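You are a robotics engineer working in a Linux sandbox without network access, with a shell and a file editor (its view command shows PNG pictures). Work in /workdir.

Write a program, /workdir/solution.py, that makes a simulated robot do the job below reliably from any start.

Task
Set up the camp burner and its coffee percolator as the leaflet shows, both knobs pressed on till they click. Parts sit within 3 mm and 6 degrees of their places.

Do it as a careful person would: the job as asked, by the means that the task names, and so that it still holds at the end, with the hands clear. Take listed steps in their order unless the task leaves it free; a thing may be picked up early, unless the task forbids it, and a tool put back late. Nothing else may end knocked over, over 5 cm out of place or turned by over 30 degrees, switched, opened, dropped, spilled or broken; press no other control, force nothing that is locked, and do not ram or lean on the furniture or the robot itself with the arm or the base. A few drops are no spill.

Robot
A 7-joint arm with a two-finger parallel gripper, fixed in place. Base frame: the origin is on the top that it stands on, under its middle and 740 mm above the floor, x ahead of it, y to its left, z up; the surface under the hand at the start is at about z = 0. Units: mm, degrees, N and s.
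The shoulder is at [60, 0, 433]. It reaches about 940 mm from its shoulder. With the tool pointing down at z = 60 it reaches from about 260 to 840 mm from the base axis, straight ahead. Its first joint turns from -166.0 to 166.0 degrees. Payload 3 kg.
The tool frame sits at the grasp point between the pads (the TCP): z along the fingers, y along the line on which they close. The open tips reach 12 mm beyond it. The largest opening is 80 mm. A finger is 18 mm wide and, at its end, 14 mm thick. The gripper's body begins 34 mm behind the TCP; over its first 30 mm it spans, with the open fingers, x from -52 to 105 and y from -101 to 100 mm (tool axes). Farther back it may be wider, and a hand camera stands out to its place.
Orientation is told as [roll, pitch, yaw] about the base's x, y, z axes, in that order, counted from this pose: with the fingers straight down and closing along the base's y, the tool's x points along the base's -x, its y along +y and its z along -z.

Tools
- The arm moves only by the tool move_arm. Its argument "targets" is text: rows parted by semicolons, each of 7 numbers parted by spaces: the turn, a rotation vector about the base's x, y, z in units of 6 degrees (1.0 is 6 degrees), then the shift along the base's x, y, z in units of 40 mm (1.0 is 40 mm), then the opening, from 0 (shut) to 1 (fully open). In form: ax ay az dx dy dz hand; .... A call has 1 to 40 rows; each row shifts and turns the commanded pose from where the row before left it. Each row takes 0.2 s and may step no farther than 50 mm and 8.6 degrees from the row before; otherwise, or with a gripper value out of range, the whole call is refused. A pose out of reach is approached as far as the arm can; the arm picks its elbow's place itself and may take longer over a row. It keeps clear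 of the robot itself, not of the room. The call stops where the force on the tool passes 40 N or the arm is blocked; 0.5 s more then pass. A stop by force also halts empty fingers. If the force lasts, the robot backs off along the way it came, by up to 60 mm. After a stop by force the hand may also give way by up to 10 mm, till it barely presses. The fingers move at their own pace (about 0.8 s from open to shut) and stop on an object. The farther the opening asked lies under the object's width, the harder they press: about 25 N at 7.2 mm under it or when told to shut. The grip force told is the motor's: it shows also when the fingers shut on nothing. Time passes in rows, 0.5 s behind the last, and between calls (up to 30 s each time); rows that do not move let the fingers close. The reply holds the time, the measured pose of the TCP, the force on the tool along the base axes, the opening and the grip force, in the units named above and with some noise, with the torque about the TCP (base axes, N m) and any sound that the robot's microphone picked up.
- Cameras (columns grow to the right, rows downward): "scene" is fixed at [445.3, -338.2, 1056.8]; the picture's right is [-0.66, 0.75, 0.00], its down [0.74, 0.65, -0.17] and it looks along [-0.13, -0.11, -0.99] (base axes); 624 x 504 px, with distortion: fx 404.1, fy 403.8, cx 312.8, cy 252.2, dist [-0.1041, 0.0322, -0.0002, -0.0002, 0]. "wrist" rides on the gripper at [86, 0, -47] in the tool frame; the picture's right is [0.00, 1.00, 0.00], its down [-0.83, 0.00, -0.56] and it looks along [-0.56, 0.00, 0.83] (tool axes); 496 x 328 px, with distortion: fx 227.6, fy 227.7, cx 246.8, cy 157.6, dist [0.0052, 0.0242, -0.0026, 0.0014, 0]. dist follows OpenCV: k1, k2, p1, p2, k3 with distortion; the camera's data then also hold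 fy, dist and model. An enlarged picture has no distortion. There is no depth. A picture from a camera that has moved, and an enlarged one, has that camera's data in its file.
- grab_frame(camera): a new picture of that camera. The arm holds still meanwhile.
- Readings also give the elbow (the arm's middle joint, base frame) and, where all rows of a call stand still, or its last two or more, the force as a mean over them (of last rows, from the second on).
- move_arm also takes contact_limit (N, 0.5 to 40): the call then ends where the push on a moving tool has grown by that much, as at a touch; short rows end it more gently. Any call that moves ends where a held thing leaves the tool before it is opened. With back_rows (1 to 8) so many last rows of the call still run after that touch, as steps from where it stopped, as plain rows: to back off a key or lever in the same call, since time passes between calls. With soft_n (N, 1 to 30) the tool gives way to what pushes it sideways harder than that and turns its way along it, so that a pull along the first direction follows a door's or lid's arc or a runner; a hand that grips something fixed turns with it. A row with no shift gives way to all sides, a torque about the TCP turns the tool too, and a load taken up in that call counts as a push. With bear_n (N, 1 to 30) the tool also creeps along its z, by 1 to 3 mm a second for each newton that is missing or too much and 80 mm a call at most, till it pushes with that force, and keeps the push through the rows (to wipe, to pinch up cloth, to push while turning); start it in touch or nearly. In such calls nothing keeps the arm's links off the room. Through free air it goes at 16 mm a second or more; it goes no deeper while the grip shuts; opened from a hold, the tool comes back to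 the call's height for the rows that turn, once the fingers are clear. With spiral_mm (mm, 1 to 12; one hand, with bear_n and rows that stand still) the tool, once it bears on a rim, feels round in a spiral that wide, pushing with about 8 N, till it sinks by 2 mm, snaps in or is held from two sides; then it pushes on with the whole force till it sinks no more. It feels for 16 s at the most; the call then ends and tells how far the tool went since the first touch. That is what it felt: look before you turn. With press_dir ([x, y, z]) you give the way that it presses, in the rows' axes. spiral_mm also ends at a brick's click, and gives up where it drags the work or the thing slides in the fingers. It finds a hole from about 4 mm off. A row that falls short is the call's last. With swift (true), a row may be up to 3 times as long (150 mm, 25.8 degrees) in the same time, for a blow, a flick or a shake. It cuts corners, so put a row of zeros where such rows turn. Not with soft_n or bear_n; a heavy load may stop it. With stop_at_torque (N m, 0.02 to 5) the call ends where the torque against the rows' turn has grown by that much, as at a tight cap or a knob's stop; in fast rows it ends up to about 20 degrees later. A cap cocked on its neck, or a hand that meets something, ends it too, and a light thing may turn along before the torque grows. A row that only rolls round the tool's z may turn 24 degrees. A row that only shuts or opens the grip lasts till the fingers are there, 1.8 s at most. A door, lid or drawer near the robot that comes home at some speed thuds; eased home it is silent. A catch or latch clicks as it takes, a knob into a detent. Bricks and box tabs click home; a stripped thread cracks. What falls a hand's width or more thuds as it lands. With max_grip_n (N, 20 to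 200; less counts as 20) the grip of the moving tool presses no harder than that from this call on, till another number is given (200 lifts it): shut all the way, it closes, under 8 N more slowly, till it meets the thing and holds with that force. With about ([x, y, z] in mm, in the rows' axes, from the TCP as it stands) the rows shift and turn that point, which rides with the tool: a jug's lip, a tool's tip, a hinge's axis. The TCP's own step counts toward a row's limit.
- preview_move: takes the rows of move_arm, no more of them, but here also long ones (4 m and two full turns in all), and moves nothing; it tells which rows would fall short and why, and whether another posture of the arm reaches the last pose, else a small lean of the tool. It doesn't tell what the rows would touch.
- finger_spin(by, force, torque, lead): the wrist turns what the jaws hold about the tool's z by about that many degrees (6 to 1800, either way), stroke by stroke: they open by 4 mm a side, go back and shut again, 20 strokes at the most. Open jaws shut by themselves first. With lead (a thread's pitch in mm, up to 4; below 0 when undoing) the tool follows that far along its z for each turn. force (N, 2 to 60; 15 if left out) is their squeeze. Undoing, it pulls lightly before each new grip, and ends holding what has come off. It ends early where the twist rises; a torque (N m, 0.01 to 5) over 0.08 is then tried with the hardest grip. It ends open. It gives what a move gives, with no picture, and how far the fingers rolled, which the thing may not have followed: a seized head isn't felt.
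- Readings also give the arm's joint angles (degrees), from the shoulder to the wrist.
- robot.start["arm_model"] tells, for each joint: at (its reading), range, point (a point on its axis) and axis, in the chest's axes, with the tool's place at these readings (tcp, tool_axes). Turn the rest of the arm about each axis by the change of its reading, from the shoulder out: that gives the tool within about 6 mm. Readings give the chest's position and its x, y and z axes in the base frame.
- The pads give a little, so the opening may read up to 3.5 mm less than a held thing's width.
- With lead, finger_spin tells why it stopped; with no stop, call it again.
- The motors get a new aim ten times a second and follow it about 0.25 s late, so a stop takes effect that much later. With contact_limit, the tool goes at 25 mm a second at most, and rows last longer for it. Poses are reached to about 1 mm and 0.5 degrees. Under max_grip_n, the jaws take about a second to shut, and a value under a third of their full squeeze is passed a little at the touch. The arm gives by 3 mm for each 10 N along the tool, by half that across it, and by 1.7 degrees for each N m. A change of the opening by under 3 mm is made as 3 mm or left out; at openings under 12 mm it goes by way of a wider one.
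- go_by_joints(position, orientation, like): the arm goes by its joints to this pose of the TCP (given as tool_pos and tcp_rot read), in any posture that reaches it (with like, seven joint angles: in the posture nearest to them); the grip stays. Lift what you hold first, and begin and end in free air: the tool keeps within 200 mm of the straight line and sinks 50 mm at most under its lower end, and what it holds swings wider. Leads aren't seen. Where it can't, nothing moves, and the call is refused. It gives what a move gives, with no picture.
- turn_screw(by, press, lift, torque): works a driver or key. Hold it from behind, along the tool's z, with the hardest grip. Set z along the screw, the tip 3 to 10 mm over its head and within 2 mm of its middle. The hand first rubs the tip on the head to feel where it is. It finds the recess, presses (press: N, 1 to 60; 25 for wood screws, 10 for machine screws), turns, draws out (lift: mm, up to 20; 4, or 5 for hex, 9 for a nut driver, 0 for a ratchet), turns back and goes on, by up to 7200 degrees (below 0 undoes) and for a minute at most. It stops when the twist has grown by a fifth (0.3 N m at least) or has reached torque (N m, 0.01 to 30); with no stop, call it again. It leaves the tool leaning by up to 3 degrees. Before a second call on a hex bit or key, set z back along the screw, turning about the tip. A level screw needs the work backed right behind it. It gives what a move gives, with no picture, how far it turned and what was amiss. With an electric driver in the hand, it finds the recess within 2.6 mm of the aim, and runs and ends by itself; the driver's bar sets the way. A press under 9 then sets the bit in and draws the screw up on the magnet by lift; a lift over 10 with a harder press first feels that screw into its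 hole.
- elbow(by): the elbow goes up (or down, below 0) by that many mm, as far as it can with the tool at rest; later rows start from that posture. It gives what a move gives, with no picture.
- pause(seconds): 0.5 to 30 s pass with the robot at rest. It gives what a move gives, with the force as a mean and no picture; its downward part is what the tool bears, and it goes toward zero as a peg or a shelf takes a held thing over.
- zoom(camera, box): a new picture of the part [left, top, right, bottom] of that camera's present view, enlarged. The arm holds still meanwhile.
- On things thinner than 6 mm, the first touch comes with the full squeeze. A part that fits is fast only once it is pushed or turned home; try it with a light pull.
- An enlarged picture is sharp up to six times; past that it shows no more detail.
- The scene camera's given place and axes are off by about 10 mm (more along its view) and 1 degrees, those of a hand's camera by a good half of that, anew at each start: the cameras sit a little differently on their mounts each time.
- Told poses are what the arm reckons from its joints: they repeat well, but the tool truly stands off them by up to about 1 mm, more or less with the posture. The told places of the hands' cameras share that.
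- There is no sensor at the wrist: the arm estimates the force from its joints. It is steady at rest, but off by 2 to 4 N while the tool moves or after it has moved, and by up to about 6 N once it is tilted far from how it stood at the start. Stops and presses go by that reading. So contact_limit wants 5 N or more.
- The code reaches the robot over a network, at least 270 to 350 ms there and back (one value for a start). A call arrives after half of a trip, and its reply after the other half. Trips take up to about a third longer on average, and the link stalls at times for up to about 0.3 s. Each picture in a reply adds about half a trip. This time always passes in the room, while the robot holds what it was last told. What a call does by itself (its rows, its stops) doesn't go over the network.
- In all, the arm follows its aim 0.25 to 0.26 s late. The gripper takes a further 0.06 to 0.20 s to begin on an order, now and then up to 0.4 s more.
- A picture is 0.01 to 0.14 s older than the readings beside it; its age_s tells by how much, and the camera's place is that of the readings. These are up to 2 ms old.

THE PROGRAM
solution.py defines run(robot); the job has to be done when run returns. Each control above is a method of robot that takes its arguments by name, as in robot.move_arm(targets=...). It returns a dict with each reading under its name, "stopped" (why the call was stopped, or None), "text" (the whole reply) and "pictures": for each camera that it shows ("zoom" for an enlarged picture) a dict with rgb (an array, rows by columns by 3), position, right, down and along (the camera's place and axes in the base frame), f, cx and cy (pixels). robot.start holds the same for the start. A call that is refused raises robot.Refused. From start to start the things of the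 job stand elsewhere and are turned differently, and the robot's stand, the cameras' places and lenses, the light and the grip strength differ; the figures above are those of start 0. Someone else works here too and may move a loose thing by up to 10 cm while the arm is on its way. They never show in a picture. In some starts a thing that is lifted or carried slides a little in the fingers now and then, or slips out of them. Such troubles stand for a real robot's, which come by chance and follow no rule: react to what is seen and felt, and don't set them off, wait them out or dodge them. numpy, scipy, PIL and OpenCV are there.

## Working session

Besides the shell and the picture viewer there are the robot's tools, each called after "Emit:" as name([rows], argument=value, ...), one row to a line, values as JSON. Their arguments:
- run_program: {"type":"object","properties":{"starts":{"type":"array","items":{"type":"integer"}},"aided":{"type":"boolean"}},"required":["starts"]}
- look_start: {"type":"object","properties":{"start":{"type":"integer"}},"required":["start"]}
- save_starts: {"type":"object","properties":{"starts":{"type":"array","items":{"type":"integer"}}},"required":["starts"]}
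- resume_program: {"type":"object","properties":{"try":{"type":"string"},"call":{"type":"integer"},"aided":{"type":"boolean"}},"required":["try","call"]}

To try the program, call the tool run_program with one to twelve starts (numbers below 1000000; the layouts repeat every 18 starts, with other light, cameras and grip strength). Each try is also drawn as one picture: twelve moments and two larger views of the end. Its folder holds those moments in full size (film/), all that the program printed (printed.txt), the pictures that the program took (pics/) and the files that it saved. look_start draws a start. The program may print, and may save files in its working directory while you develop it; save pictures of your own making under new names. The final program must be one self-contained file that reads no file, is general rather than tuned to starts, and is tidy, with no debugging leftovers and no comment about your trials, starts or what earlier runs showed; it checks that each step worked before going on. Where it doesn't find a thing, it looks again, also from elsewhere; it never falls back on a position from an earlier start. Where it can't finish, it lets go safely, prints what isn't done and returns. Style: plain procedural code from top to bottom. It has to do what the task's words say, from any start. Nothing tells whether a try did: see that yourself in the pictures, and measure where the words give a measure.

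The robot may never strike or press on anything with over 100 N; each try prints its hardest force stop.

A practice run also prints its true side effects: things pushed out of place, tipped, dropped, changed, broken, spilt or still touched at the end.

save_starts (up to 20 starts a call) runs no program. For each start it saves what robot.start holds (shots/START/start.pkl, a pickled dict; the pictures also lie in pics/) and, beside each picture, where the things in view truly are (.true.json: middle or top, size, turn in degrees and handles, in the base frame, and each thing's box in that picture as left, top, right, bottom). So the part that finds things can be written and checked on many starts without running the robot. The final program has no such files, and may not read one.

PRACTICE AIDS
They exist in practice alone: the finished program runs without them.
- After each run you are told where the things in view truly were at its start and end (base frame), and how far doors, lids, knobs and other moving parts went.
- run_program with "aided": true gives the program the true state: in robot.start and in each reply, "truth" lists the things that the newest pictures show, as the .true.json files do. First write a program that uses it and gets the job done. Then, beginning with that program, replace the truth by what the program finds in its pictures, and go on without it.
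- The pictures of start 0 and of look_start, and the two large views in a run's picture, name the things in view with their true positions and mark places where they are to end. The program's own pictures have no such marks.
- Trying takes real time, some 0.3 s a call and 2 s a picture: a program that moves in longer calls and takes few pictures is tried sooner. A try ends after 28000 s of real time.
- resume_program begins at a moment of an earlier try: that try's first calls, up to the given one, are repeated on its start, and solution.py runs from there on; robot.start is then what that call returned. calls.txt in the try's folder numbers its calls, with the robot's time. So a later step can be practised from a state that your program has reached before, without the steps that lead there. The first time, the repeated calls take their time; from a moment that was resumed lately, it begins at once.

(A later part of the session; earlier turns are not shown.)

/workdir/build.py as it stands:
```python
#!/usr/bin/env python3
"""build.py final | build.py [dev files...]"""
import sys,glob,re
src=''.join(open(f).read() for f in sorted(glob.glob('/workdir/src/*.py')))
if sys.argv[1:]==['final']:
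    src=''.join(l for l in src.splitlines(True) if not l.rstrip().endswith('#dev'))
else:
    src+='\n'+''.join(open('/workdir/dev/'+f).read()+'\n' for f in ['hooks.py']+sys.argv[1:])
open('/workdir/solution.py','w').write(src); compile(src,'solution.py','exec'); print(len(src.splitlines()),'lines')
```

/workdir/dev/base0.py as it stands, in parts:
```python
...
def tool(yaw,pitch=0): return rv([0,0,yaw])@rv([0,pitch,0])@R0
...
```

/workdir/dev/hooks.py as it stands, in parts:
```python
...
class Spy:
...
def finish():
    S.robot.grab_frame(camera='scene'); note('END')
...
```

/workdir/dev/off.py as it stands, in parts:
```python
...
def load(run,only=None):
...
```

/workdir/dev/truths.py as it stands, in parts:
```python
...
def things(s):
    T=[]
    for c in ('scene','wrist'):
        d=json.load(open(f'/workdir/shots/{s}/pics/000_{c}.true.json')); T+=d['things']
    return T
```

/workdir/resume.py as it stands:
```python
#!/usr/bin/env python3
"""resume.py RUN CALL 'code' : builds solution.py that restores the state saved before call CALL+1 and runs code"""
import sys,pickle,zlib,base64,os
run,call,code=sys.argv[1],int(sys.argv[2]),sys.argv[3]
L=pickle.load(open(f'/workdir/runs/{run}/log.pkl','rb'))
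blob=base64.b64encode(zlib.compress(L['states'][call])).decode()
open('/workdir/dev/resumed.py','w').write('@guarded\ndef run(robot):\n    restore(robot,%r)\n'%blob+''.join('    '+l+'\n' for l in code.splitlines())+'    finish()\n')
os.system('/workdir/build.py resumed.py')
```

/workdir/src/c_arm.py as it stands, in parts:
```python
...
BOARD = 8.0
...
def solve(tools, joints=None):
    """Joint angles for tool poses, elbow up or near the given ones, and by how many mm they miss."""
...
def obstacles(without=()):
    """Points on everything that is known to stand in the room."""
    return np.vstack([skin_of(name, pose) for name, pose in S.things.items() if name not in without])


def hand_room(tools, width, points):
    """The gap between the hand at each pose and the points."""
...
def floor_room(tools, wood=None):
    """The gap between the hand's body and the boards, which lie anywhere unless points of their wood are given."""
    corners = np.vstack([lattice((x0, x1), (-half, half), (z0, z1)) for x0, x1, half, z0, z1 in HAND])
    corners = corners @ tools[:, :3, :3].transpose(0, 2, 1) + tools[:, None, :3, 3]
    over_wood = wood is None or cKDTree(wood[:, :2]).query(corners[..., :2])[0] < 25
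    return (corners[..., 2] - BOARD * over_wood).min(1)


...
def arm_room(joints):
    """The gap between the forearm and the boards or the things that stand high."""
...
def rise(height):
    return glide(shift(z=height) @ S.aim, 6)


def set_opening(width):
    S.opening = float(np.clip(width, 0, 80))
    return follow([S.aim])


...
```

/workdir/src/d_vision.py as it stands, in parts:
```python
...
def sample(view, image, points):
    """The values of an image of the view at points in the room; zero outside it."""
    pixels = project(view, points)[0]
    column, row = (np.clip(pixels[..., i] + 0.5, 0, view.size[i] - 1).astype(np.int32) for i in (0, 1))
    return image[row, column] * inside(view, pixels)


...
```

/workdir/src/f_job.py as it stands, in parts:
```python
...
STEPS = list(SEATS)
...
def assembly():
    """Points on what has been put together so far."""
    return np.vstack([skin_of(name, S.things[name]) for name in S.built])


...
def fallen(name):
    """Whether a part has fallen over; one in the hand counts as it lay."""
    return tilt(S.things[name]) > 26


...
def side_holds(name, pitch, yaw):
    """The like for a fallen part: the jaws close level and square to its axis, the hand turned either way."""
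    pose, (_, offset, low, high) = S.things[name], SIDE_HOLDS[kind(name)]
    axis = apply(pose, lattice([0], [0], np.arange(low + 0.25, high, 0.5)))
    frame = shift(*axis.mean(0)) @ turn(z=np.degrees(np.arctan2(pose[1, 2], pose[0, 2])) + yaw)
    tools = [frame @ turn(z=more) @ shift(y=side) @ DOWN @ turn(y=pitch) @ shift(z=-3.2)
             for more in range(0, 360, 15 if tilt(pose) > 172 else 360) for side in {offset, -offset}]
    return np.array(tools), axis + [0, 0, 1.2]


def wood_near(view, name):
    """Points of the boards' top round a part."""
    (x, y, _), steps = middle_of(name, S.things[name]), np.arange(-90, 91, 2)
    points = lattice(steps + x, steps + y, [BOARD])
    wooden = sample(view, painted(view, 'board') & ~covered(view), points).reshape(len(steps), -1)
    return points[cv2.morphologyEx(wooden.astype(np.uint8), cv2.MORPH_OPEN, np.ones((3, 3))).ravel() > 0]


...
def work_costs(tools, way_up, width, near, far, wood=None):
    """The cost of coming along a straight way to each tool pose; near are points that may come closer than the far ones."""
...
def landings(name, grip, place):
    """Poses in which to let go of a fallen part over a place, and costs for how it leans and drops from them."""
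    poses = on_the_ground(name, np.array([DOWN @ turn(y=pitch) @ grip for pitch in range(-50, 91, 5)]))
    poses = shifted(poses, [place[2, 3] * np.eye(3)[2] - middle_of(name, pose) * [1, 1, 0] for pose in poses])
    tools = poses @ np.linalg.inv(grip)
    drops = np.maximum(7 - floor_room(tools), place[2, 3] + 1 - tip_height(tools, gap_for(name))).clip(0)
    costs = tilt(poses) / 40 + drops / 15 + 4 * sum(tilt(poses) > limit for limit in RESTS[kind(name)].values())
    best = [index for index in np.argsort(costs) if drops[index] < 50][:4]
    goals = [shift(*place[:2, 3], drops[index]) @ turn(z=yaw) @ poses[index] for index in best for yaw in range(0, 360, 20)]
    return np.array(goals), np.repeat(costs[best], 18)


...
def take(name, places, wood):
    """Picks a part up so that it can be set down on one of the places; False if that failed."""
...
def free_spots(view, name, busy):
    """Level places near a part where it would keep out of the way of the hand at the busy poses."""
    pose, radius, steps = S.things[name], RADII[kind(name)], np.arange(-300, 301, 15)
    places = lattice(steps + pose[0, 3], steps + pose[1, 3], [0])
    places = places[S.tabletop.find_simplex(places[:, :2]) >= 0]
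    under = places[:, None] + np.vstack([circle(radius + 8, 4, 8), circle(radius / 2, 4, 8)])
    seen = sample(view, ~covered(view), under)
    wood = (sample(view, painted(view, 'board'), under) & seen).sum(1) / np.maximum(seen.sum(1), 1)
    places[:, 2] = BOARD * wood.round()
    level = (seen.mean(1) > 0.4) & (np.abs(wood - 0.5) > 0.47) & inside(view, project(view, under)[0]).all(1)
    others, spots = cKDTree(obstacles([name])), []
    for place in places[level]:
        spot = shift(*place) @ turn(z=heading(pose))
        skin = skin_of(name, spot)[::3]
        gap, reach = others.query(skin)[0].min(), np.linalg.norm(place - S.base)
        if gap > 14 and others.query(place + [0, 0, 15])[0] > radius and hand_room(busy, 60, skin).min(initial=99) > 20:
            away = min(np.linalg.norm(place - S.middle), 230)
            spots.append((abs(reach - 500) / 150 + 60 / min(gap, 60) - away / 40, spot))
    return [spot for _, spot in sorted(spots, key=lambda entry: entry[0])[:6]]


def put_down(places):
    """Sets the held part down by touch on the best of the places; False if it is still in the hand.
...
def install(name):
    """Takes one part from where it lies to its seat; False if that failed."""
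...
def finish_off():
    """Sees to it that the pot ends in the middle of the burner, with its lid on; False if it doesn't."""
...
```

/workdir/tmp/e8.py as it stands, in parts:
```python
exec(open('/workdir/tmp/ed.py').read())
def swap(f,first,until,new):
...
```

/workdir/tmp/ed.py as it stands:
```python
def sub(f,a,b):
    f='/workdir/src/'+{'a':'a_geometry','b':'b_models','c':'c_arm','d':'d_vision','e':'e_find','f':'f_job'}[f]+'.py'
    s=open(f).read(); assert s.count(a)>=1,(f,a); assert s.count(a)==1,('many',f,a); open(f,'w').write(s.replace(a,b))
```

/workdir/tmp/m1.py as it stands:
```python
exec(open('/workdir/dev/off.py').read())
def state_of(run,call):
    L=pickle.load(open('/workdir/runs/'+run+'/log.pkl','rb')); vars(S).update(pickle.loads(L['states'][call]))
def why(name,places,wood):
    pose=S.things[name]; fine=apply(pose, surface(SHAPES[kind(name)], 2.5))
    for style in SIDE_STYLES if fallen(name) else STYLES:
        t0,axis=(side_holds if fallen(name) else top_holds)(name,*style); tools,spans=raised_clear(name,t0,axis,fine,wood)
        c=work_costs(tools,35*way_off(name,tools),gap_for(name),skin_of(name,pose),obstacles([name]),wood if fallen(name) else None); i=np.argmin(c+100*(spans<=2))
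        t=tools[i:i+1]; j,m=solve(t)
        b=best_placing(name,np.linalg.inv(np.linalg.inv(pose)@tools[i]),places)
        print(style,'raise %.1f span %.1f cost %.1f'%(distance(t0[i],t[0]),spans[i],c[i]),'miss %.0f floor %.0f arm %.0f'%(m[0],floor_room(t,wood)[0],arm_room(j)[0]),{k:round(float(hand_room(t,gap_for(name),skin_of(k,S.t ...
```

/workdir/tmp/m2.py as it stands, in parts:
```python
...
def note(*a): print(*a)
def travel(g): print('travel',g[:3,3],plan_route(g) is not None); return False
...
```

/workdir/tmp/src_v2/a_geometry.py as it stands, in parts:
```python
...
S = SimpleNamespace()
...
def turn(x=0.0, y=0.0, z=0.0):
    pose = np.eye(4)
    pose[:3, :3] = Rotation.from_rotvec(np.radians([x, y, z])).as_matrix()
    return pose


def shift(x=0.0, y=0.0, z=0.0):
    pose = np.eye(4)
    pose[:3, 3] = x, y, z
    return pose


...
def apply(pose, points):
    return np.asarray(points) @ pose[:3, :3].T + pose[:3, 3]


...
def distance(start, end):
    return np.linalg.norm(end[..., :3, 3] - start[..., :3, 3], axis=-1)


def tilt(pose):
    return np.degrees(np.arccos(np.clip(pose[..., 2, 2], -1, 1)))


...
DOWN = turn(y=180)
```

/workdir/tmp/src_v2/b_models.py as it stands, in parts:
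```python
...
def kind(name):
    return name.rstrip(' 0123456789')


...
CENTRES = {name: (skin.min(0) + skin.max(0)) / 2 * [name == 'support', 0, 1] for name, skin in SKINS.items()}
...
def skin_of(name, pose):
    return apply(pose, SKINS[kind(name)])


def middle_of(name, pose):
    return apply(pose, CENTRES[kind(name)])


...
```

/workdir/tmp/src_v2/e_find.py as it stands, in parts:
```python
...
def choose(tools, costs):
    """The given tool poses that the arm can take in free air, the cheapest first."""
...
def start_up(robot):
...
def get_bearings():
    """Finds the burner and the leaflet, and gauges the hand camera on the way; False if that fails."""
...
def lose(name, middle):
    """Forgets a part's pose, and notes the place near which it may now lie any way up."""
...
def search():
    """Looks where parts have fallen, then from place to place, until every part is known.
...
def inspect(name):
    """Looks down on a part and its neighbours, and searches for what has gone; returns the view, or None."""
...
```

```bash
cd /workdir && cat > tmp/m3.py <<'EOF'
exec(open('/workdir/tmp/m1.py').read())
V=load('033_start61',range(100,109)); state_of('033_start61',308); name='spreader plate'
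v=[v for v in V if v.wide and v.on_hand][-1]; wood=wood_near(v,name); places=free_spots(v,name,np.zeros((0,4,4))); print(np.array(places)[:,:3,3].round())
why(name,places,wood)
pose=S.things[name]; t,_=side_holds(name,-23,0); grip=np.linalg.inv(t[0])@pose
g,c=landings(name,grip,places[0]); T=g@np.linalg.inv(grip); j,m=solve(T)
print(np.degrees(S.limits).round())
for i in range(36): print('%.1f lean %.0f low %.0f tcp z %.0f miss %.0f floor %.0f arm %.0f'%(c[i],tilt(g[i]),skin_of(name,g[i])[:,2].min(),T[i,2,3],m[i],floor_room(T[i:i+1])[0],arm_room(j[i:i+1])[0]),np.degrees(j[i]).round())
EOF
python3 tmp/m3.py
```

```text
[[ 622. -425.    8.]
 [ 622. -440.    8.]
 [ 622. -410.    8.]
 [ 637. -425.    8.]
 [ 607. -425.    8.]
 [ 637. -410.    8.]]
(-23, 0) raise 2.5 span 2.5 cost 1.1 miss 0 floor 27 arm 47 {'spreader plate': 5.1} place 8.9 lean 97 low 8
(-23, 180) raise 2.5 span 2.5 cost 1.1 miss 0 floor 27 arm 47 {'spreader plate': 5.1} place 8.9 lean 97 low 8
(-12, 0) raise 1.0 span 2.5 cost 1.0 miss 0 floor 40 arm 36 {'spreader plate': 5.1} place 8.8 lean 113 low 8
(-12, 180) raise 1.0 span 2.5 cost 1.0 miss 0 floor 40 arm 36 {'spreader plate': 5.1} place 8.8 lean 113 low 8
(0, 0) raise 0.0 span 2.5 cost inf miss 0 floor 48 arm -11 {'rack': 5.5, 'spreader plate': 5.0} place 9.5 lean 125 low 8
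(0, 180) raise 0.0 span 2.5 cost inf miss 0 floor 48 arm -11 {'rack': 5.5, 'spreader plate': 5.0} place 9.5 lean 125 low 8
(15, 0) raise 1.5 span 2.5 cost 1.1 miss 0 floor 43 arm 48 {'spreader plate': 5.1} place 9.4 lean 135 low 8
(15, 180) raise 1.5 span 2.5 cost 1.1 miss 0 floor 43 arm 48 {'spreader plate': 5.1} place 9.4 lean 135 low 8
(30, 0) raise 3.0 span 2.5 cost 1.1 miss 0 floor 29 arm 29 {'spreader plate': 5.1} place 8.2 lean 125 low 8
(30, 180) raise 3.0 span 2.5 cost 1.1 miss 0 floor 29 arm 29 {'spreader plate': 5.1} place 8.2 lean 125 low 8
(38, 0) raise 3.0 span 2.5 cost 1.7 miss 0 floor 20 arm 15 {'spreader plate': 5.0} place 8.0 lean 117 low 8
(38, 180) raise 3.0 span 2.5 cost 1.7 miss 0 floor 20 arm 15 {'spreader plate': 5.0} place 8.0 lean 117 low 8
(45, 0) raise 3.5 span 2.5 cost 2.5 miss 0 floor 11 arm 52 {'spreader plate': 5.0} place 7.8 lean 110 low 8
(45, 180) raise 3.5 span 2.5 cost 2.5 miss 0 floor 11 arm 52 {'spreader plate': 5.0} place 7.8 lean 110 low 8
[[-164.  164.]
 [ -99.   99.]
 [-164.  164.]
 [   6.  174.]
 [-164.  164.]
 [ -33.  179.]
 [-209.  119.]]
3.2 lean 72 low 29 tcp z 63 miss 991 floor 7 arm 67 [ -83.   96.  -83.   38. -141.  169. -206.]
3.2 lean 72 low 29 tcp z 63 miss 925 floor 7 arm 55 [ -72.   96.  -79.   38. -119.  176. -206.]
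3.2 lean 72 low 29 tcp z 63 miss 385 floor 7 arm -25 [-24.  96. -33.  38. -40. 134. -76.]
3.2 lean 72 low 29 tcp z 63 miss 0 floor 7 arm 2 [ -4.  93. -33.  47. -44.  82. -49.]
3.2 lean 72 low 29 tcp z 63 miss 0 floor 7 arm -38 [ 13.  89. -48.  79. -46.  50. -39.]
3.2 lean 72 low 29 tcp z 63 miss 96 floor 7 arm -56 [ 30.  96. -68.  95. -41.  17. -28.]
3.2 lean 72 low 29 tcp z 63 miss 127 floor 7 arm -59 [  14.   96.  -50.   82.   73.  -30. -153.]
3.2 lean 72 low 29 tcp z 63 miss 347 floor 7 arm -67 [ -11.   84.  -23.  105.   20.  -30. -156.]
3.2 lean 72 low 29 tcp z 63 miss 96 floor 7 arm -53 [ -82.   96.   43.   84.  -55.  -30. -206.]
3.2 lean 72 low 29 tcp z 63 miss 253 floor 7 arm -53 [-113.   96.   72.  101.  -77.   -3. -206.]
3.2 lean 72 low 29 tcp z 63 miss 0 floor 7 arm -39 [-92.  91.  53.  84.  47.  41.  36.]
3.2 lean 72 low 29 tcp z 63 miss 0 floor 7 arm -56 [-75.  89.  36.  60.  45.  72.  46.]
3.2 lean 72 low 29 tcp z 63 miss 231 floor 7 arm -23 [-56.  96.  31.  38.  40. 114.  64.]
3.2 lean 72 low 29 tcp z 63 miss 744 floor 7 arm 73 [-24.  96.  54.  38.  82. 168. 116.]
3.2 lean 72 low 29 tcp z 63 miss 752 floor 7 arm 99 [-17.  96.  52.  38. 104. 159. 116.]
3.2 lean 72 low 29 tcp z 63 miss 772 floor 7 arm 125 [-12.  96.  49.  38. 122. 152. 116.]
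3.2 lean 72 low 29 tcp z 63 miss 572 floor 7 arm 22 [-33.  96.  46.  38. 137. 155. 116.]
3.2 lean 72 low 29 tcp z 63 miss 923 floor 7 arm 59 [ -83.   96.  -72.   38. -150.  150. -206.]
3.4 lean 67 low 34 tcp z 67 miss 968 floor 7 arm 64 [ -81.   96.  -81.   38. -140.  171. -206.]
3.4 lean 67 low 34 tcp z 67 miss 930 floor 7 arm 53 [ -72.   96.  -77.   38. -117.  175. -206.]
3.4 lean 67 low 34 tcp z 67 miss 426 floor 7 arm -4 [-26.  96. -35.  38. -44. 139. -82.]
3.4 lean 67 low 34 tcp z 67 miss 18 floor 7 arm 1 [ -5.  96. -34.  41. -47.  88. -50.]
3.4 lean 67 low 34 tcp z 67 miss 0 floor 7 arm -37 [ 14.  91. -49.  76. -47.  55. -38.]
3.4 lean 67 low 34 tcp z 67 miss 101 floor 7 arm -59 [ 30.  96. -67.  93. -46.  23. -24.]
3.4 lean 67 low 34 tcp z 67 miss 163 floor 7 arm -56 [  14.   96.  -52.   78.   79.  -30. -156.]
3.4 lean 67 low 34 tcp z 67 miss 367 floor 7 arm -84 [  -4.   89.  -28.  104.   27.  -30. -149.]
3.4 lean 67 low 34 tcp z 67 miss 114 floor 7 arm -50 [ -83.   96.   47.   80.  -62.  -30. -206.]
3.4 lean 67 low 34 tcp z 67 miss 273 floor 7 arm -53 [-114.   96.   74.  103.  -77.   -3. -206.]
3.4 lean 67 low 34 tcp z 67 miss 0 floor 7 arm -51 [-93.  93.  54.  82.  47.  46.  34.]
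3.4 lean 67 low 34 tcp z 67 miss 0 floor 7 arm -55 [-75.  92.  37.  56.  47.  77.  46.]
3.4 lean 67 low 34 tcp z 67 miss 266 floor 7 arm -2 [-55.  96.  33.  38.  43. 119.  68.]
3.4 lean 67 low 34 tcp z 67 miss 728 floor 7 arm 69 [-25.  96.  53.  38.  82. 166. 116.]
3.4 lean 67 low 34 tcp z 67 miss 725 floor 7 arm 91 [-19.  96.  51.  38. 104. 158. 116.]
3.4 lean 67 low 34 tcp z 67 miss 741 floor 7 arm 116 [-13.  96.  47.  38. 121. 151. 116.]
3.4 lean 67 low 34 tcp z 67 miss 570 floor 7 arm 26 [-31.  96.  47.  38. 138. 153. 116.]
3.4 lean 67 low 34 tcp z 67 miss 927 floor 7 arm 59 [ -84.   96.  -70.   38. -149.  150. -206.]
```

```bash
cd /workdir && python3 - <<'EOF'
exec(open('/workdir/tmp/ed.py').read())
sub('f',"for pitch in range(-50, 91, 5)]))","for pitch in range(-70, 86, 5)]))")
sub('f',"""    best = [index for index in np.argsort(costs) if drops[index] < 50][:4]
""","""    best = [index for index in np.argsort(costs) if drops[index] < 60][:6]
""")
sub('f',"costs = tilt(poses) / 40 + drops / 15 + 4 * sum(","costs = tilt(poses) / 25 + drops / 15 + 6 * sum(")
EOF
sed -i '$d' tmp/m3.py; python3 tmp/m3.py | head -21; ./resume.py 033_start61 299 "S.sought=[]; S.fallen={}
note('RESULT',install('spreader plate'))"; python3 - <<'EOF'
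import pickle
L=pickle.load(open('/workdir/runs/033_start61/log.pkl','rb')); print('spreader plate' in pickle.loads(L['states'][299])['things'])
EOF
sed -n 1,3p runs/033_start61/calls.txt; wc -l runs/033_start61/calls.txt; grep -n " 704\." runs/033_start61/calls.txt
```

```text
[[ 622. -425.    8.]
 [ 622. -440.    8.]
 [ 622. -410.    8.]
 [ 637. -425.    8.]
 [ 607. -425.    8.]
 [ 637. -410.    8.]]
(-23, 0) raise 2.5 span 2.5 cost 1.1 miss 0 floor 27 arm 47 {'spreader plate': 5.1} place 11.9 lean 102 low 8
(-23, 180) raise 2.5 span 2.5 cost 1.1 miss 0 floor 27 arm 47 {'spreader plate': 5.1} place 11.9 lean 102 low 8
(-12, 0) raise 1.0 span 2.5 cost 1.0 miss 0 floor 40 arm 36 {'spreader plate': 5.1} place 12.5 lean 113 low 8
(-12, 180) raise 1.0 span 2.5 cost 1.0 miss 0 floor 40 arm 36 {'spreader plate': 5.1} place 12.5 lean 113 low 8
(0, 0) raise 0.0 span 2.5 cost inf miss 0 floor 48 arm -11 {'rack': 5.5, 'spreader plate': 5.0} place 13.4 lean 125 low 8
(0, 180) raise 0.0 span 2.5 cost inf miss 0 floor 48 arm -11 {'rack': 5.5, 'spreader plate': 5.0} place 13.3 lean 125 low 8
(15, 0) raise 1.5 span 2.5 cost 1.1 miss 0 floor 43 arm 48 {'spreader plate': 5.1} place 12.8 lean 140 low 8
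(15, 180) raise 1.5 span 2.5 cost 1.1 miss 0 floor 43 arm 48 {'spreader plate': 5.1} place 12.8 lean 140 low 8
(30, 0) raise 3.0 span 2.5 cost 1.1 miss 0 floor 29 arm 29 {'spreader plate': 5.1} place 12.1 lean 125 low 8
(30, 180) raise 3.0 span 2.5 cost 1.1 miss 0 floor 29 arm 29 {'spreader plate': 5.1} place 12.1 lean 125 low 8
(38, 0) raise 3.0 span 2.5 cost 1.7 miss 0 floor 20 arm 15 {'spreader plate': 5.0} place 11.8 lean 117 low 8
(38, 180) raise 3.0 span 2.5 cost 1.7 miss 0 floor 20 arm 15 {'spreader plate': 5.0} place 11.8 lean 117 low 8
(45, 0) raise 3.5 span 2.5 cost 2.5 miss 0 floor 11 arm 52 {'spreader plate': 5.0} place 11.9 lean 105 low 8
(45, 180) raise 3.5 span 2.5 cost 2.5 miss 0 floor 11 arm 52 {'spreader plate': 5.0} place 11.9 lean 105 low 8
[[-164.  164.]
1908 lines
True
1 2.1 s move_arm
2 8.2 s move_arm
3 8.5 s grab_frame
549 runs/033_start61/calls.txt
298:298 704.3 s move_arm
299:299 704.6 s zoom
```

```bash
cd /workdir && cat > tmp/m3.py <<'EOF'
exec(open('/workdir/tmp/m1.py').read())
V=load('033_start61',range(100,109)); state_of('033_start61',308); name='spreader plate'
v=[v for v in V if v.wide and v.on_hand][-1]; wood=wood_near(v,name); places=free_spots(v,name,np.zeros((0,4,4)))
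pose=S.things[name]; t,_=side_holds(name,45,0); grip=np.linalg.inv(t[0])@pose
g,c=landings(name,grip,places[0]); T=g@np.linalg.inv(grip); j,m=solve(T); w=work_costs(T,(0,0,35),80,assembly(),obstacles([name,*S.built]))
print(c[::18].round(1),tilt(g[::18]).round())
for i in range(18): print('%.1f %.1f lean %.0f low %.0f tcp z %.0f miss %.0f floor %.0f arm %.0f'%(c[i],w[i],tilt(g[i]),skin_of(name,g[i])[:,2].min(),T[i,2,3],m[i],floor_room(T[i:i+1])[0],arm_room(j[i:i+1])[0]),np.degrees(j[i]).round(),{k:round(float(hand_room(T[i:i+1],80,skin_of(k,S.things[k]))[0]),1) for k in S.things if k!=name and hand_room(T[i:i+1],80,skin_of(k,S.things[k]))[0]<12})
EOF
python3 tmp/m3.py
```

```text
[ 5.6  6.1  6.6  9.8 10.  10.2] [ 75.  70.  65.  95. 100. 105.]
5.6 inf lean 75 low 47 tcp z 83 miss 0 floor 7 arm 27 [ -96.   91.   61.  104.   10.  -10. -103.] {'leaflet': 0.0}
5.6 inf lean 75 low 47 tcp z 83 miss 0 floor 7 arm 35 [ -85.   74.   48.   94.   41.   23. -127.] {'leaflet': 0.0}
5.6 inf lean 75 low 47 tcp z 83 miss 0 floor 7 arm -23 [ -72.   71.   31.   78.   40.   52. -128.] {'leaflet': 0.0}
5.6 inf lean 75 low 47 tcp z 83 miss 0 floor 7 arm -49 [ -62.   81.   22.   50.   32.   80. -127.] {'leaflet': 0.0}
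5.6 inf lean 75 low 47 tcp z 83 miss 378 floor 7 arm 15 [ -48.   96.   24.   38.   24.  136. -117.] {'leaflet': 8.7}
5.6 inf lean 75 low 47 tcp z 83 miss 863 floor 7 arm 209 [  1.  96.  95.  38. 144. 170.  81.] {}
5.6 inf lean 75 low 47 tcp z 83 miss 863 floor 7 arm 200 [  4.  96.  83.  38. 151. 157.  69.] {}
5.6 inf lean 75 low 47 tcp z 83 miss 503 floor 7 arm -20 [-46.  96.  37.  38. 124. 167. -13.] {}
5.6 inf lean 75 low 47 tcp z 83 miss 741 floor 7 arm -53 [ -39.   96.  -30.   38. -106.  146. -206.] {}
5.6 inf lean 75 low 47 tcp z 83 miss 604 floor 7 arm -17 [ -34.   96.  -29.   38.  -75.  144. -206.] {}
5.6 inf lean 75 low 47 tcp z 83 miss 665 floor 7 arm -55 [-42.  96. -38.  38. -55. 176.  62.] {}
5.6 inf lean 75 low 47 tcp z 83 miss 72 floor 7 arm 18 [-13.  91. -31.  38. -18.  90. 116.] {'rack': 9.4}
5.6 inf lean 75 low 47 tcp z 83 miss 26 floor 7 arm 23 [  3.  77. -40.  73. -22.  55. 116.] {}
5.6 inf lean 75 low 47 tcp z 83 miss 9 floor 7 arm -38 [ 14.  78. -50.  92. -24.  27. 116.] {'rack': 1.4}
5.6 inf lean 75 low 47 tcp z 83 miss 0 floor 7 arm -55 [ 20.  87. -61. 102. -22.  -1. 114.] {'rack': 0.0}
5.6 inf lean 75 low 47 tcp z 83 miss 0 floor 7 arm -58 [ 14.  87. -51. 105.  15. -29.  64.] {'pot': 0.0, 'basket': 0.0}
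5.6 inf lean 75 low 47 tcp z 83 miss 138 floor 7 arm -57 [-27.  67. -10. 106.   4. -30.  10.] {'pot': 0.0, 'basket': 0.0}
5.6 inf lean 75 low 47 tcp z 83 miss 39 floor 7 arm -44 [-81.  82.  45. 105. -15. -30. -52.] {}
```

```bash
cd /workdir && python3 - <<'EOF'
exec(open('/workdir/tmp/ed.py').read())
sub('f',"""    return [spot for _, spot in sorted(spots, key=lambda entry: entry[0])[:6]]
""","""    chosen = []
    for _, spot in sorted(spots, key=lambda entry: entry[0]):
        if len(chosen) < (12 if fallen(name) else 6) and all(distance(spot, other) > 40 for other in chosen):
            chosen.append(spot)
    return chosen
""")
EOF
cat > tmp/m3.py <<'EOF'
exec(open('/workdir/tmp/m1.py').read())
import time
for call,last in ((308,108),(273,94)):
    V=load('033_start61',range(last-3,last+1)); state_of('033_start61',call); name='spreader plate'; t0=time.time()
    v=[v for v in V if v.wide and v.on_hand][-1]; wood=wood_near(v,name); places=free_spots(v,name,np.zeros((0,4,4))); print(np.array(places)[:,:3,3].round().tolist())
    why(name,places,wood); print(time.time()-t0)
EOF
python3 tmp/m3.py
```

```text
[[622.0, -425.0, 8.0], [667.0, -410.0, 8.0], [562.0, -380.0, 8.0], [712.0, -395.0, 8.0], [667.0, -365.0, 8.0], [637.0, -140.0, 0.0], [607.0, -380.0, 8.0], [442.0, -335.0, 0.0], [367.0, -290.0, 0.0], [607.0, -170.0, 0.0], [772.0, -365.0, 8.0], [397.0, -320.0, 0.0]]
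(-23, 0) raise 2.5 span 2.5 cost 1.1 miss 0 floor 27 arm 47 {'spreader plate': 5.1} place 9.2 lean 72 low 30
(-23, 180) raise 2.5 span 2.5 cost 1.1 miss 0 floor 27 arm 47 {'spreader plate': 5.1} place 9.2 lean 72 low 30
(-12, 0) raise 1.0 span 2.5 cost 1.0 miss 0 floor 40 arm 36 {'spreader plate': 5.1} place 12.3 lean 113 low 8
(-12, 180) raise 1.0 span 2.5 cost 1.0 miss 0 floor 40 arm 36 {'spreader plate': 5.1} place 12.3 lean 113 low 8
(0, 0) raise 0.0 span 2.5 cost inf miss 0 floor 48 arm -11 {'rack': 5.5, 'spreader plate': 5.0} place 13.2 lean 125 low 8
(0, 180) raise 0.0 span 2.5 cost inf miss 0 floor 48 arm -11 {'rack': 5.5, 'spreader plate': 5.0} place 13.1 lean 125 low 8
(15, 0) raise 1.5 span 2.5 cost 1.1 miss 0 floor 43 arm 48 {'spreader plate': 5.1} place 12.6 lean 140 low 8
(15, 180) raise 1.5 span 2.5 cost 1.1 miss 0 floor 43 arm 48 {'spreader plate': 5.1} place 12.6 lean 140 low 8
(30, 0) raise 3.0 span 2.5 cost 1.1 miss 0 floor 29 arm 29 {'spreader plate': 5.1} place 11.9 lean 125 low 8
(30, 180) raise 3.0 span 2.5 cost 1.1 miss 0 floor 29 arm 29 {'spreader plate': 5.1} place 11.9 lean 125 low 8
(38, 0) raise 3.0 span 2.5 cost 1.7 miss 0 floor 20 arm 15 {'spreader plate': 5.0} place 11.6 lean 112 low 8
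(38, 180) raise 3.0 span 2.5 cost 1.7 miss 0 floor 20 arm 15 {'spreader plate': 5.0} place 11.6 lean 112 low 8
(45, 0) raise 3.5 span 2.5 cost 2.5 miss 0 floor 11 arm 52 {'spreader plate': 5.0} place 10.3 lean 75 low 48
(45, 180) raise 3.5 span 2.5 cost 2.5 miss 0 floor 11 arm 52 {'spreader plate': 5.0} place 10.3 lean 75 low 48
9.418372869491577
[[247.0, -197.0, 0.0], [562.0, -377.0, 8.0], [277.0, -227.0, 0.0], [307.0, -92.0, 8.0], [547.0, -47.0, 0.0], [322.0, -137.0, 8.0], [352.0, -107.0, 8.0], [337.0, -62.0, 8.0], [607.0, -107.0, 0.0], [577.0, -77.0, 0.0], [592.0, -182.0, 0.0]]
(-23, 0) raise 1.5 span 2.5 cost 6.8 miss 0 floor 11 arm 15 {'spreader plate': 5.0} place 12.1 lean 111 low 8
(-23, 180) raise 2.5 span 2.5 cost inf miss 0 floor 20 arm -28 {'burner': 0.0, 'pot': 0.0, 'basket': 0.0, 'support 2': 0.0, 'support 3': 0.0, 'spreader plate': 5.0} place 7.7 lean 73 low 19
(-12, 0) raise 0.5 span 2.5 cost inf miss 0 floor 32 arm -9 {'spreader plate': 5.0} place 12.8 lean 122 low 8
(-12, 180) raise 0.5 span 2.5 cost inf miss 0 floor 36 arm -27 {'burner': 3.5, 'pot': 0.0, 'basket': 0.0, 'support 2': 0.0, 'spreader plate': 5.0} place 8.6 lean 74 low 29
(0, 0) raise 0.0 span 2.5 cost inf miss 0 floor 41 arm -23 {'spreader plate': 5.0} place 13.9 lean 134 low 8
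(0, 180) raise 0.0 span 2.5 cost inf miss 0 floor 41 arm -23 {'pot': 0.4, 'spreader plate': 5.0} place 12.4 lean 116 low 8
(15, 0) raise 4.0 span 2.5 cost inf miss 0 floor 38 arm -25 {'pot': 0.0, 'basket': 0.0, 'gas knob': 6.4, 'spreader plate': 5.0} place 12.4 lean 131 low 0
(15, 180) raise 0.5 span 2.5 cost inf miss 0 floor 34 arm -5 {'pot': 5.5, 'spreader plate': 5.0} place 13.6 lean 131 low 8
(30, 0) raise 2.0 span 2.5 cost inf miss 0 floor 27 arm -40 {'burner': 0.0, 'pot': 0.0, 'basket': 0.0, 'support 3': 0.0, 'gas knob': 0.0, 'pump stem': 0.7, 'spreader plate': 5.0} place 11.6 lean 71 low 66
(30, 180) raise 2.0 span 2.5 cost 2.2 miss 0 floor 21 arm 38 {'spreader plate': 5.0} place 12.6 lean 139 low 0
(38, 0) raise 2.5 span 2.5 cost inf miss 0 floor 20 arm -54 {'burner': 0.0, 'pot': 0.0, 'basket': 0.0, 'support 3': 0.0, 'gas knob': 0.0, 'pump stem': 0.0, 'burner cap': 3.7, 'spreader plate': 5.0} place 9.8 lean 73 low 48
(38, 180) raise 2.5 span 2.5 cost 3.2 miss 0 floor 12 arm 68 {'spreader plate': 5.0} place 12.1 lean 126 low 0
(45, 0) raise 2.5 span 2.5 cost inf miss 0 floor 11 arm -58 {'burner': 0.0, 'pot': 0.0, 'basket': 0.0, 'support 2': 0.0, 'support 3': 0.0, 'gas knob': 0.0, 'burner head': 0.9, 'pump stem': 0.0, 'burner cap': 0.0, 'spreader plate': 5.0} place 9.1 lean 71 low 38
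(45, 180) raise 2.5 span 2.5 cost inf miss 0 floor 3 arm 95 {'spreader plate': 5.0} place 11.7 lean 74 low 67
10.745283842086792
```

```bash
cd /workdir && sed -i 's/15 if tilt(pose) > 172 else 360/15 if tilt(pose) > 168 else 360/' src/f_job.py && ./resume.py 033_start61 299 "note('RESULT',install('spreader plate'))"
```

```text
1911 lines
```

Emit:
resume_program(try="033_start61", call=299, aided=true)

```text
start 61: the program ran to its end; ended at 908 s after 69 calls; force stops 1, the hardest at 66 N; side effects: none; picture: runs/034_start61/film.png
truly, at the start (base frame, mm): camp burner middle [483.0, -184.0, 24.0], turned 133.0 degrees; burner head middle [701.0, -440.0, 21.0], turned 61.0 degrees; burner cap middle [671.0, -169.0, 13.0], turned 121.0 degrees; pot support middle [688.0, -243.0, 35.0], turned 135.0 degrees; pot support middle [652.0, -278.0, 35.0], turned 135.0 degrees; pot support middle [616.0, -313.0, 35.0], turned 135.0 degrees; coffee pot middle [313.0, -102.0, 68.0], turned 165.0 degrees; pump stem middle [550.0, -314.0, 68.0], turned 136.0 degrees; coffee basket middle [262.0, 42.0, 27.0], turned 135.0 degrees; spreader plate middle [344.0, 165.0, 13.0], turned 57.0 degrees; pot lid middle [426.0, -9.0, 19.0], turned 135.0 degrees; gas knob middle [618.0, -437.0, 16.0], turned -37.0 degrees; lid knob middle [834.0, -325.0, 18.0], turned -112.0 degrees; percolator leaflet middle [293.0, -439.0, 133.0], turned 153.0 degrees
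truly, at the end (base frame, mm): camp burner middle [483.0, -184.0, 24.0], turned 133.0 degrees; pot support middle [459.0, -155.0, 61.0], turned 104.0 degrees; pot support middle [512.0, -208.0, 61.0], turned -17.0 degrees; coffee pot middle [462.0, -197.0, 138.0], turned 149.0 degrees; pump stem middle [471.0, -202.0, 142.0], turned -62.0 degrees; coffee basket middle [471.0, -201.0, 166.0], turned 141.0 degrees; spreader plate middle [471.0, -201.0, 191.0], turned -110.0 degrees; pot lid middle [426.0, -9.0, 19.0], turned 135.0 degrees; gas knob middle [535.0, -134.0, 34.0], turned 36.0 degrees; lid knob middle [834.0, -325.0, 18.0], turned -111.0 degrees; percolator leaflet middle [293.0, -439.0, 133.0], turned 153.0 degrees; coffee pot board middle [331.0, -20.0, 4.0], turned 135.0 degrees; burner board middle [657.0, -353.0, 12.0], turned 134.0 degrees
```

```bash
cd /workdir && ./lg 034_start61 0 1e9 all | grep -v "zoom for\|any way\|travel \[.*\] [0-9]"
```

```text
709 c302 p104 look spreader plate .00 err [-118.8 -192.6 7.8] tilt 180/180 WRONG
709 c302 p104 LOSE spreader plate [576. -365. 14.]
742 c312 p110 located spreader plate .77 [695. -171. 10.] err [-.2 .3 -.4] tilt 180/180
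754 c315 p112 look spreader plate .93 err [.3 .4 -.4] tilt 180/180
763 c318 p114 look spreader plate .94 err [.3 .2 -.3] tilt 180/180
763 c318 p114 hold spreader plate cost 13.0 (-23, 180, 6) of 112 lean 72
784 c321 p115 look spreader plate .80 err [-.6 .2 -.6] tilt 180/180
790 c324 p115 down [1. -.8 .4 0 -.1 .2]
792 c325 p115 shut 66.8
794 c326 p115 lifted 66.8
794 c326 p115 put down spreader plate [564. -60. 64.] 9.148303982122325 lean 72 low 31
815 c332 p115 LOSE spreader plate [561. -65. 14.]
819 c334 p116 TRUTH MOVED spreader plate [696.0, -170.0, 6.0] -> [564.0, -37.0, 6.0] tilt 0
852 c343 p122 located spreader plate .67 [564. -39. 13.] err [.3 -.2 -.1] tilt 0/0
865 c346 p124 look spreader plate .88 err [.7 -.1 -.1] tilt 0/0
869 c349 p126 look spreader plate .86 err [.7 0 -.1] tilt 0/0
869 c349 p126 hold spreader plate cost 5.1 (10, 0, 22) of 57
876 c352 p127 look spreader plate .90 err [0 -.1 -.2] tilt 0/0
882 c355 p127 down [-.2 -.6 .4 -.3 0 -.1]
883 c356 p127 shut 15.4
886 c357 p127 lifted 15.4
895 c359 p128 in hand spreader plate q .86 .86 [.2 .3 .3 -.2 .1 0] [.2 .3 .3 -.2 .1 0] err [-.5 -.3 .4] tilt 0/0
895 c360 p129 target basket q .30 [-2. -3.4 .1 0 0 0]
895 c360 p129 target basket q .67 [-.1 -5.4 0 0 0 0]
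901 c363 p129 entry [.5 0 .1 .5 -.2 -.2]
903 c364 p129 < move_arm [471.4, -202.0, 202.2] [.3, -.7, 3.2] 15.4 row 6: touch
903 c364 p129 sunk [0 -.2 -.6 -.2 .1 -.1] [.3 -.7 3.2] 15.4 False
907 c367 p130 check spreader plate q .83 0 [-.2 .3 -.4 0 0 0] err [.2 .1 -.4] tilt 0/0
907 c367 p130 RESULT True
907 c368 p131 END
```

```bash
cd /workdir; grep -n "<" runs/026_start61/log.txt | grep -v "touch$\|\] [0-9.]* *$" | cut -c1-220; grep -c . runs/034_start61/calls.txt; cat runs/034_start61/printed.txt | head; ls runs/034_start61 runs/034_start61/film | head -30; grep -v "move_arm$\|zoom$\|grab_frame$\|preview_move$" runs/034_start61/calls.txt | head; grep "<" runs/033_start61/log.txt | grep -v "touch$\|\] [0-9.]* *$" | cut -c1-200
```

```text
57: 151.7  335 c59 p28   < move_arm [534.6, -134.0, 54.0] [-0.8, -0.8, 2.0] 0.0 heard: snap row 4: the force on the tool passed its limit at 40 N (the readings are from after the stop); the commanded pose is now the meas
127: 341.2  562 c157 p56   < move_arm [682.1, -236.0, 82.7] [-0.1, -0.8, 0.6] 0.0 row 6: the held thing left the tool; the commanded pose is now the measured one
197: 549.4  814 c255 p83   < move_arm [479.5, -117.4, 239.8] [-0.8, -0.2, 1.3] 0.0 heard: thud row 26: the held thing left the tool; the commanded pose is now the measured one
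368
runs/034_start61:
calls.txt
film
film.png
log.pkl
log.txt
pics
printed.txt
solution.py

runs/034_start61/film:
00_542s.png
01_572s.png
02_616s.png
03_651s.png
04_689s.png
05_726s.png
06_726s.png
07_784s.png
08_829s.png
09_876s.png
10_908s.png
11_908s.png
 654.6  815 c284 p95   < move_arm [575.6, -383.3, 34.8] [0.0, -1.2, -0.3] 37.1 row 6: the held thing left the tool; the commanded pose is now the measured one
```

View /workdir/runs/034_start61/film.png

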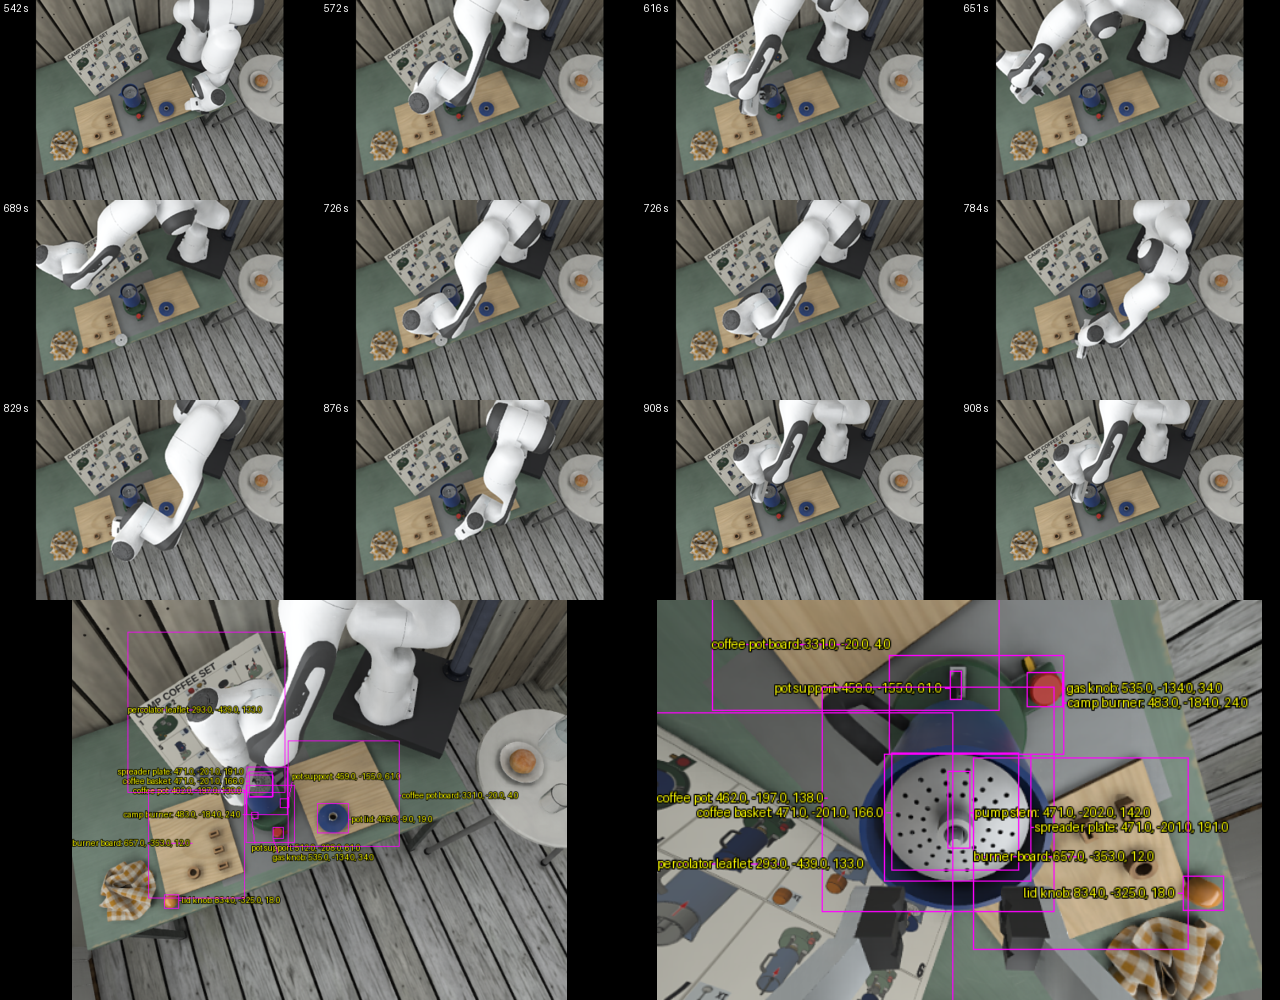

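```bash
cd /workdir && cat > dev/topple.py <<'EOF'
import random
def topple(name,pitch_out,height):
    """dev: picks a part and lets it fall over a free spot with the hand pitched"""
    view=inspect(name)
    if view is None: return False
    spots=free_spots(view,name,np.zeros((0,4,4)))
    if not spots or not take(name,spots,wood_near(view,name)): return False
    inner=sorted(spots,key=lambda p:distance(p,S.things['leaflet']))[:3]
    for spot in random.sample(inner,len(inner)):
      for lift in (0,30,60):
        tools=np.array([shift(*spot[:3,3]+[0,0,height+lift])@turn(z=y)@DOWN@turn(y=pitch_out) for y in range(0,360,10)])
        for t in choose(tools,np.zeros(len(tools)))[:2]:
            if travel(t):
                note('TOPPLE',name,pitch_out,t[:3,3].round()); set_opening(60); S.held=None; below=middle_of(name,S.tool@S.grip)[:2]; rise(40)
                lose(name,np.append(below,BOARD+CENTRES[kind(name)][2])); return True
    put_down(spots); return False
EOF
cat > dev/job6.py <<'EOF'
@guarded
def run(robot):
    start_up(Spy(robot)); random.seed(int(robot.start['tool_pos'][0]*10))
    get_bearings(); search()
    S.tabletop = Delaunay([pose[:2, 3] for name, pose in S.things.items() if name not in ('stand', 'robot')] + list(apply(S.things['leaflet'], [(-200, 0, 0), (200, 0, 0)])[:, :2]))
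    for name in STEPS:
        if name not in ('pot','support 2','support 3') and not topple(name,random.choice([70,70,-55,55]),random.choice([70,90])+60*(name=='pump stem')): note('NOT TOPPLED',name)
        ok=install(name); note('RESULT',name,ok)
        if not ok: break
    else: note('RESULT finish',finish_off())
    finish()
EOF
./build.py topple.py job6.py; sed -i "s/if w=='travel' and 'None' not in s: continue/if w=='travel' and 'None' not in s or w=='any': continue/; s/n>(70 if full else 24)/n>(70 if full else 60)/" lg
```

```text
1934 lines
```

Emit:
run_program(starts=[3,10], aided=true)

```text
start 3: the program ran to its end; ended at 2094 s after 597 calls; force stops 0; side effects: none; picture: runs/035_start3/film.png
truly, at the start (base frame, mm): camp burner middle [142.0, -489.0, 24.0], turned 95.0 degrees; burner head middle [269.0, -722.0, 23.0], turned 90.0 degrees; burner cap middle [139.0, -809.0, 16.0], turned 72.0 degrees; pot support middle [278.0, -645.0, 35.0], turned 90.0 degrees; pot support middle [228.0, -645.0, 35.0], turned 90.0 degrees; pot support middle [178.0, -645.0, 35.0], turned 90.0 degrees; coffee pot middle [116.0, -297.0, 68.0], turned 118.0 degrees; pump stem middle [93.0, -638.0, 68.0], turned 90.0 degrees; coffee basket middle [187.0, -163.0, 27.0], turned 88.0 degrees; spreader plate middle [283.0, -199.0, 14.0], turned 88.0 degrees; pot lid middle [292.0, -329.0, 19.0], turned 124.0 degrees; gas knob middle [228.0, -806.0, 16.0], turned 59.0 degrees; lid knob middle [73.0, -701.0, 21.0], turned 134.0 degrees; percolator leaflet middle [-139.0, -576.0, 133.0], turned 80.0 degrees; coffee pot board middle [188.0, -255.0, 4.0], turned 88.0 degrees; burner board middle [178.0, -703.0, 12.0], turned 90.0 degrees
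truly, at the end (base frame, mm): camp burner middle [143.0, -489.0, 24.0], turned 95.0 degrees; burner head middle [124.0, -491.0, 48.0], turned -67.0 degrees; pot support middle [143.0, -451.0, 61.0], turned 65.0 degrees; pot support middle [149.0, -526.0, 61.0], turned -55.0 degrees; pot support middle [81.0, -495.0, 61.0], turned -175.0 degrees; coffee pot middle [123.0, -480.0, 138.0], turned 95.0 degrees; pump stem middle [62.0, -795.0, 18.0], turned 101.0 degrees; coffee basket middle [187.0, -163.0, 27.0], turned 88.0 degrees; spreader plate middle [283.0, -199.0, 14.0], turned 88.0 degrees; pot lid middle [292.0, -329.0, 19.0], turned 124.0 degrees; gas knob middle [214.0, -483.0, 34.0], turned 144.0 degrees; lid knob middle [73.0, -701.0, 21.0], turned 134.0 degrees; percolator leaflet middle [-142.0, -575.0, 133.0], turned 79.0 degrees; burner board middle [178.0, -703.0, 12.0], turned 90.0 degrees; yellow cloth middle [224.0, -937.0, 19.0], its own corners [[229.0, -946.0, 1.0], [218.0, -851.0, 6.0], [203.0, -856.0, 23.0], [298.0, -1011.0, 1.0]], 29% lying open

start 10: the program ran to its end; ended at 2008 s after 581 calls; force stops 0; side effects: none; picture: runs/035_start10/film.png
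truly, at the start (base frame, mm): camp burner middle [189.0, -497.0, 24.0], turned 91.0 degrees; burner head middle [341.0, -737.0, 22.0], turned 147.0 degrees; burner cap middle [197.0, -732.0, 16.0], turned -72.0 degrees; pot support middle [320.0, -662.0, 35.0], turned 87.0 degrees; pot support middle [270.0, -659.0, 35.0], turned 87.0 degrees; pot support middle [220.0, -657.0, 35.0], turned 87.0 degrees; coffee pot middle [128.0, -293.0, 68.0], turned 112.0 degrees; pump stem middle [136.0, -645.0, 68.0], turned 87.0 degrees; coffee basket middle [212.0, -166.0, 27.0], turned 82.0 degrees; spreader plate middle [340.0, -165.0, 14.0], turned -7.0 degrees; pot lid middle [300.0, -334.0, 19.0], turned -152.0 degrees; gas knob middle [180.0, -808.0, 16.0], turned -146.0 degrees; lid knob middle [117.0, -761.0, 21.0], turned -141.0 degrees; coffee pot board middle [204.0, -258.0, 4.0], turned 82.0 degrees; percolator leaflet middle [-124.0, -480.0, 133.0], turned 103.0 degrees; burner board middle [217.0, -714.0, 12.0], turned 87.0 degrees
truly, at the end (base frame, mm): camp burner middle [190.0, -497.0, 24.0], turned 91.0 degrees; burner head middle [172.0, -498.0, 48.0], turned 9.0 degrees; burner cap middle [173.0, -498.0, 63.0], turned 118.0 degrees; pot support middle [260.0, -403.0, 8.0], turned 11.0 degrees; coffee pot middle [128.0, -293.0, 68.0], turned 112.0 degrees; pump stem middle [136.0, -645.0, 68.0], turned 87.0 degrees; coffee basket middle [212.0, -166.0, 27.0], turned 82.0 degrees; spreader plate middle [340.0, -165.0, 14.0], turned -7.0 degrees; pot lid middle [300.0, -334.0, 19.0], turned -152.0 degrees; gas knob middle [262.0, -496.0, 34.0], turned 32.0 degrees; coffee pot board middle [204.0, -258.0, 4.0], turned 82.0 degrees; burner board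 middle [217.0, -714.0, 12.0], turned 87.0 degrees; percolator leaflet middle [-124.0, -480.0, 133.0], turned 103.0 degrees
```

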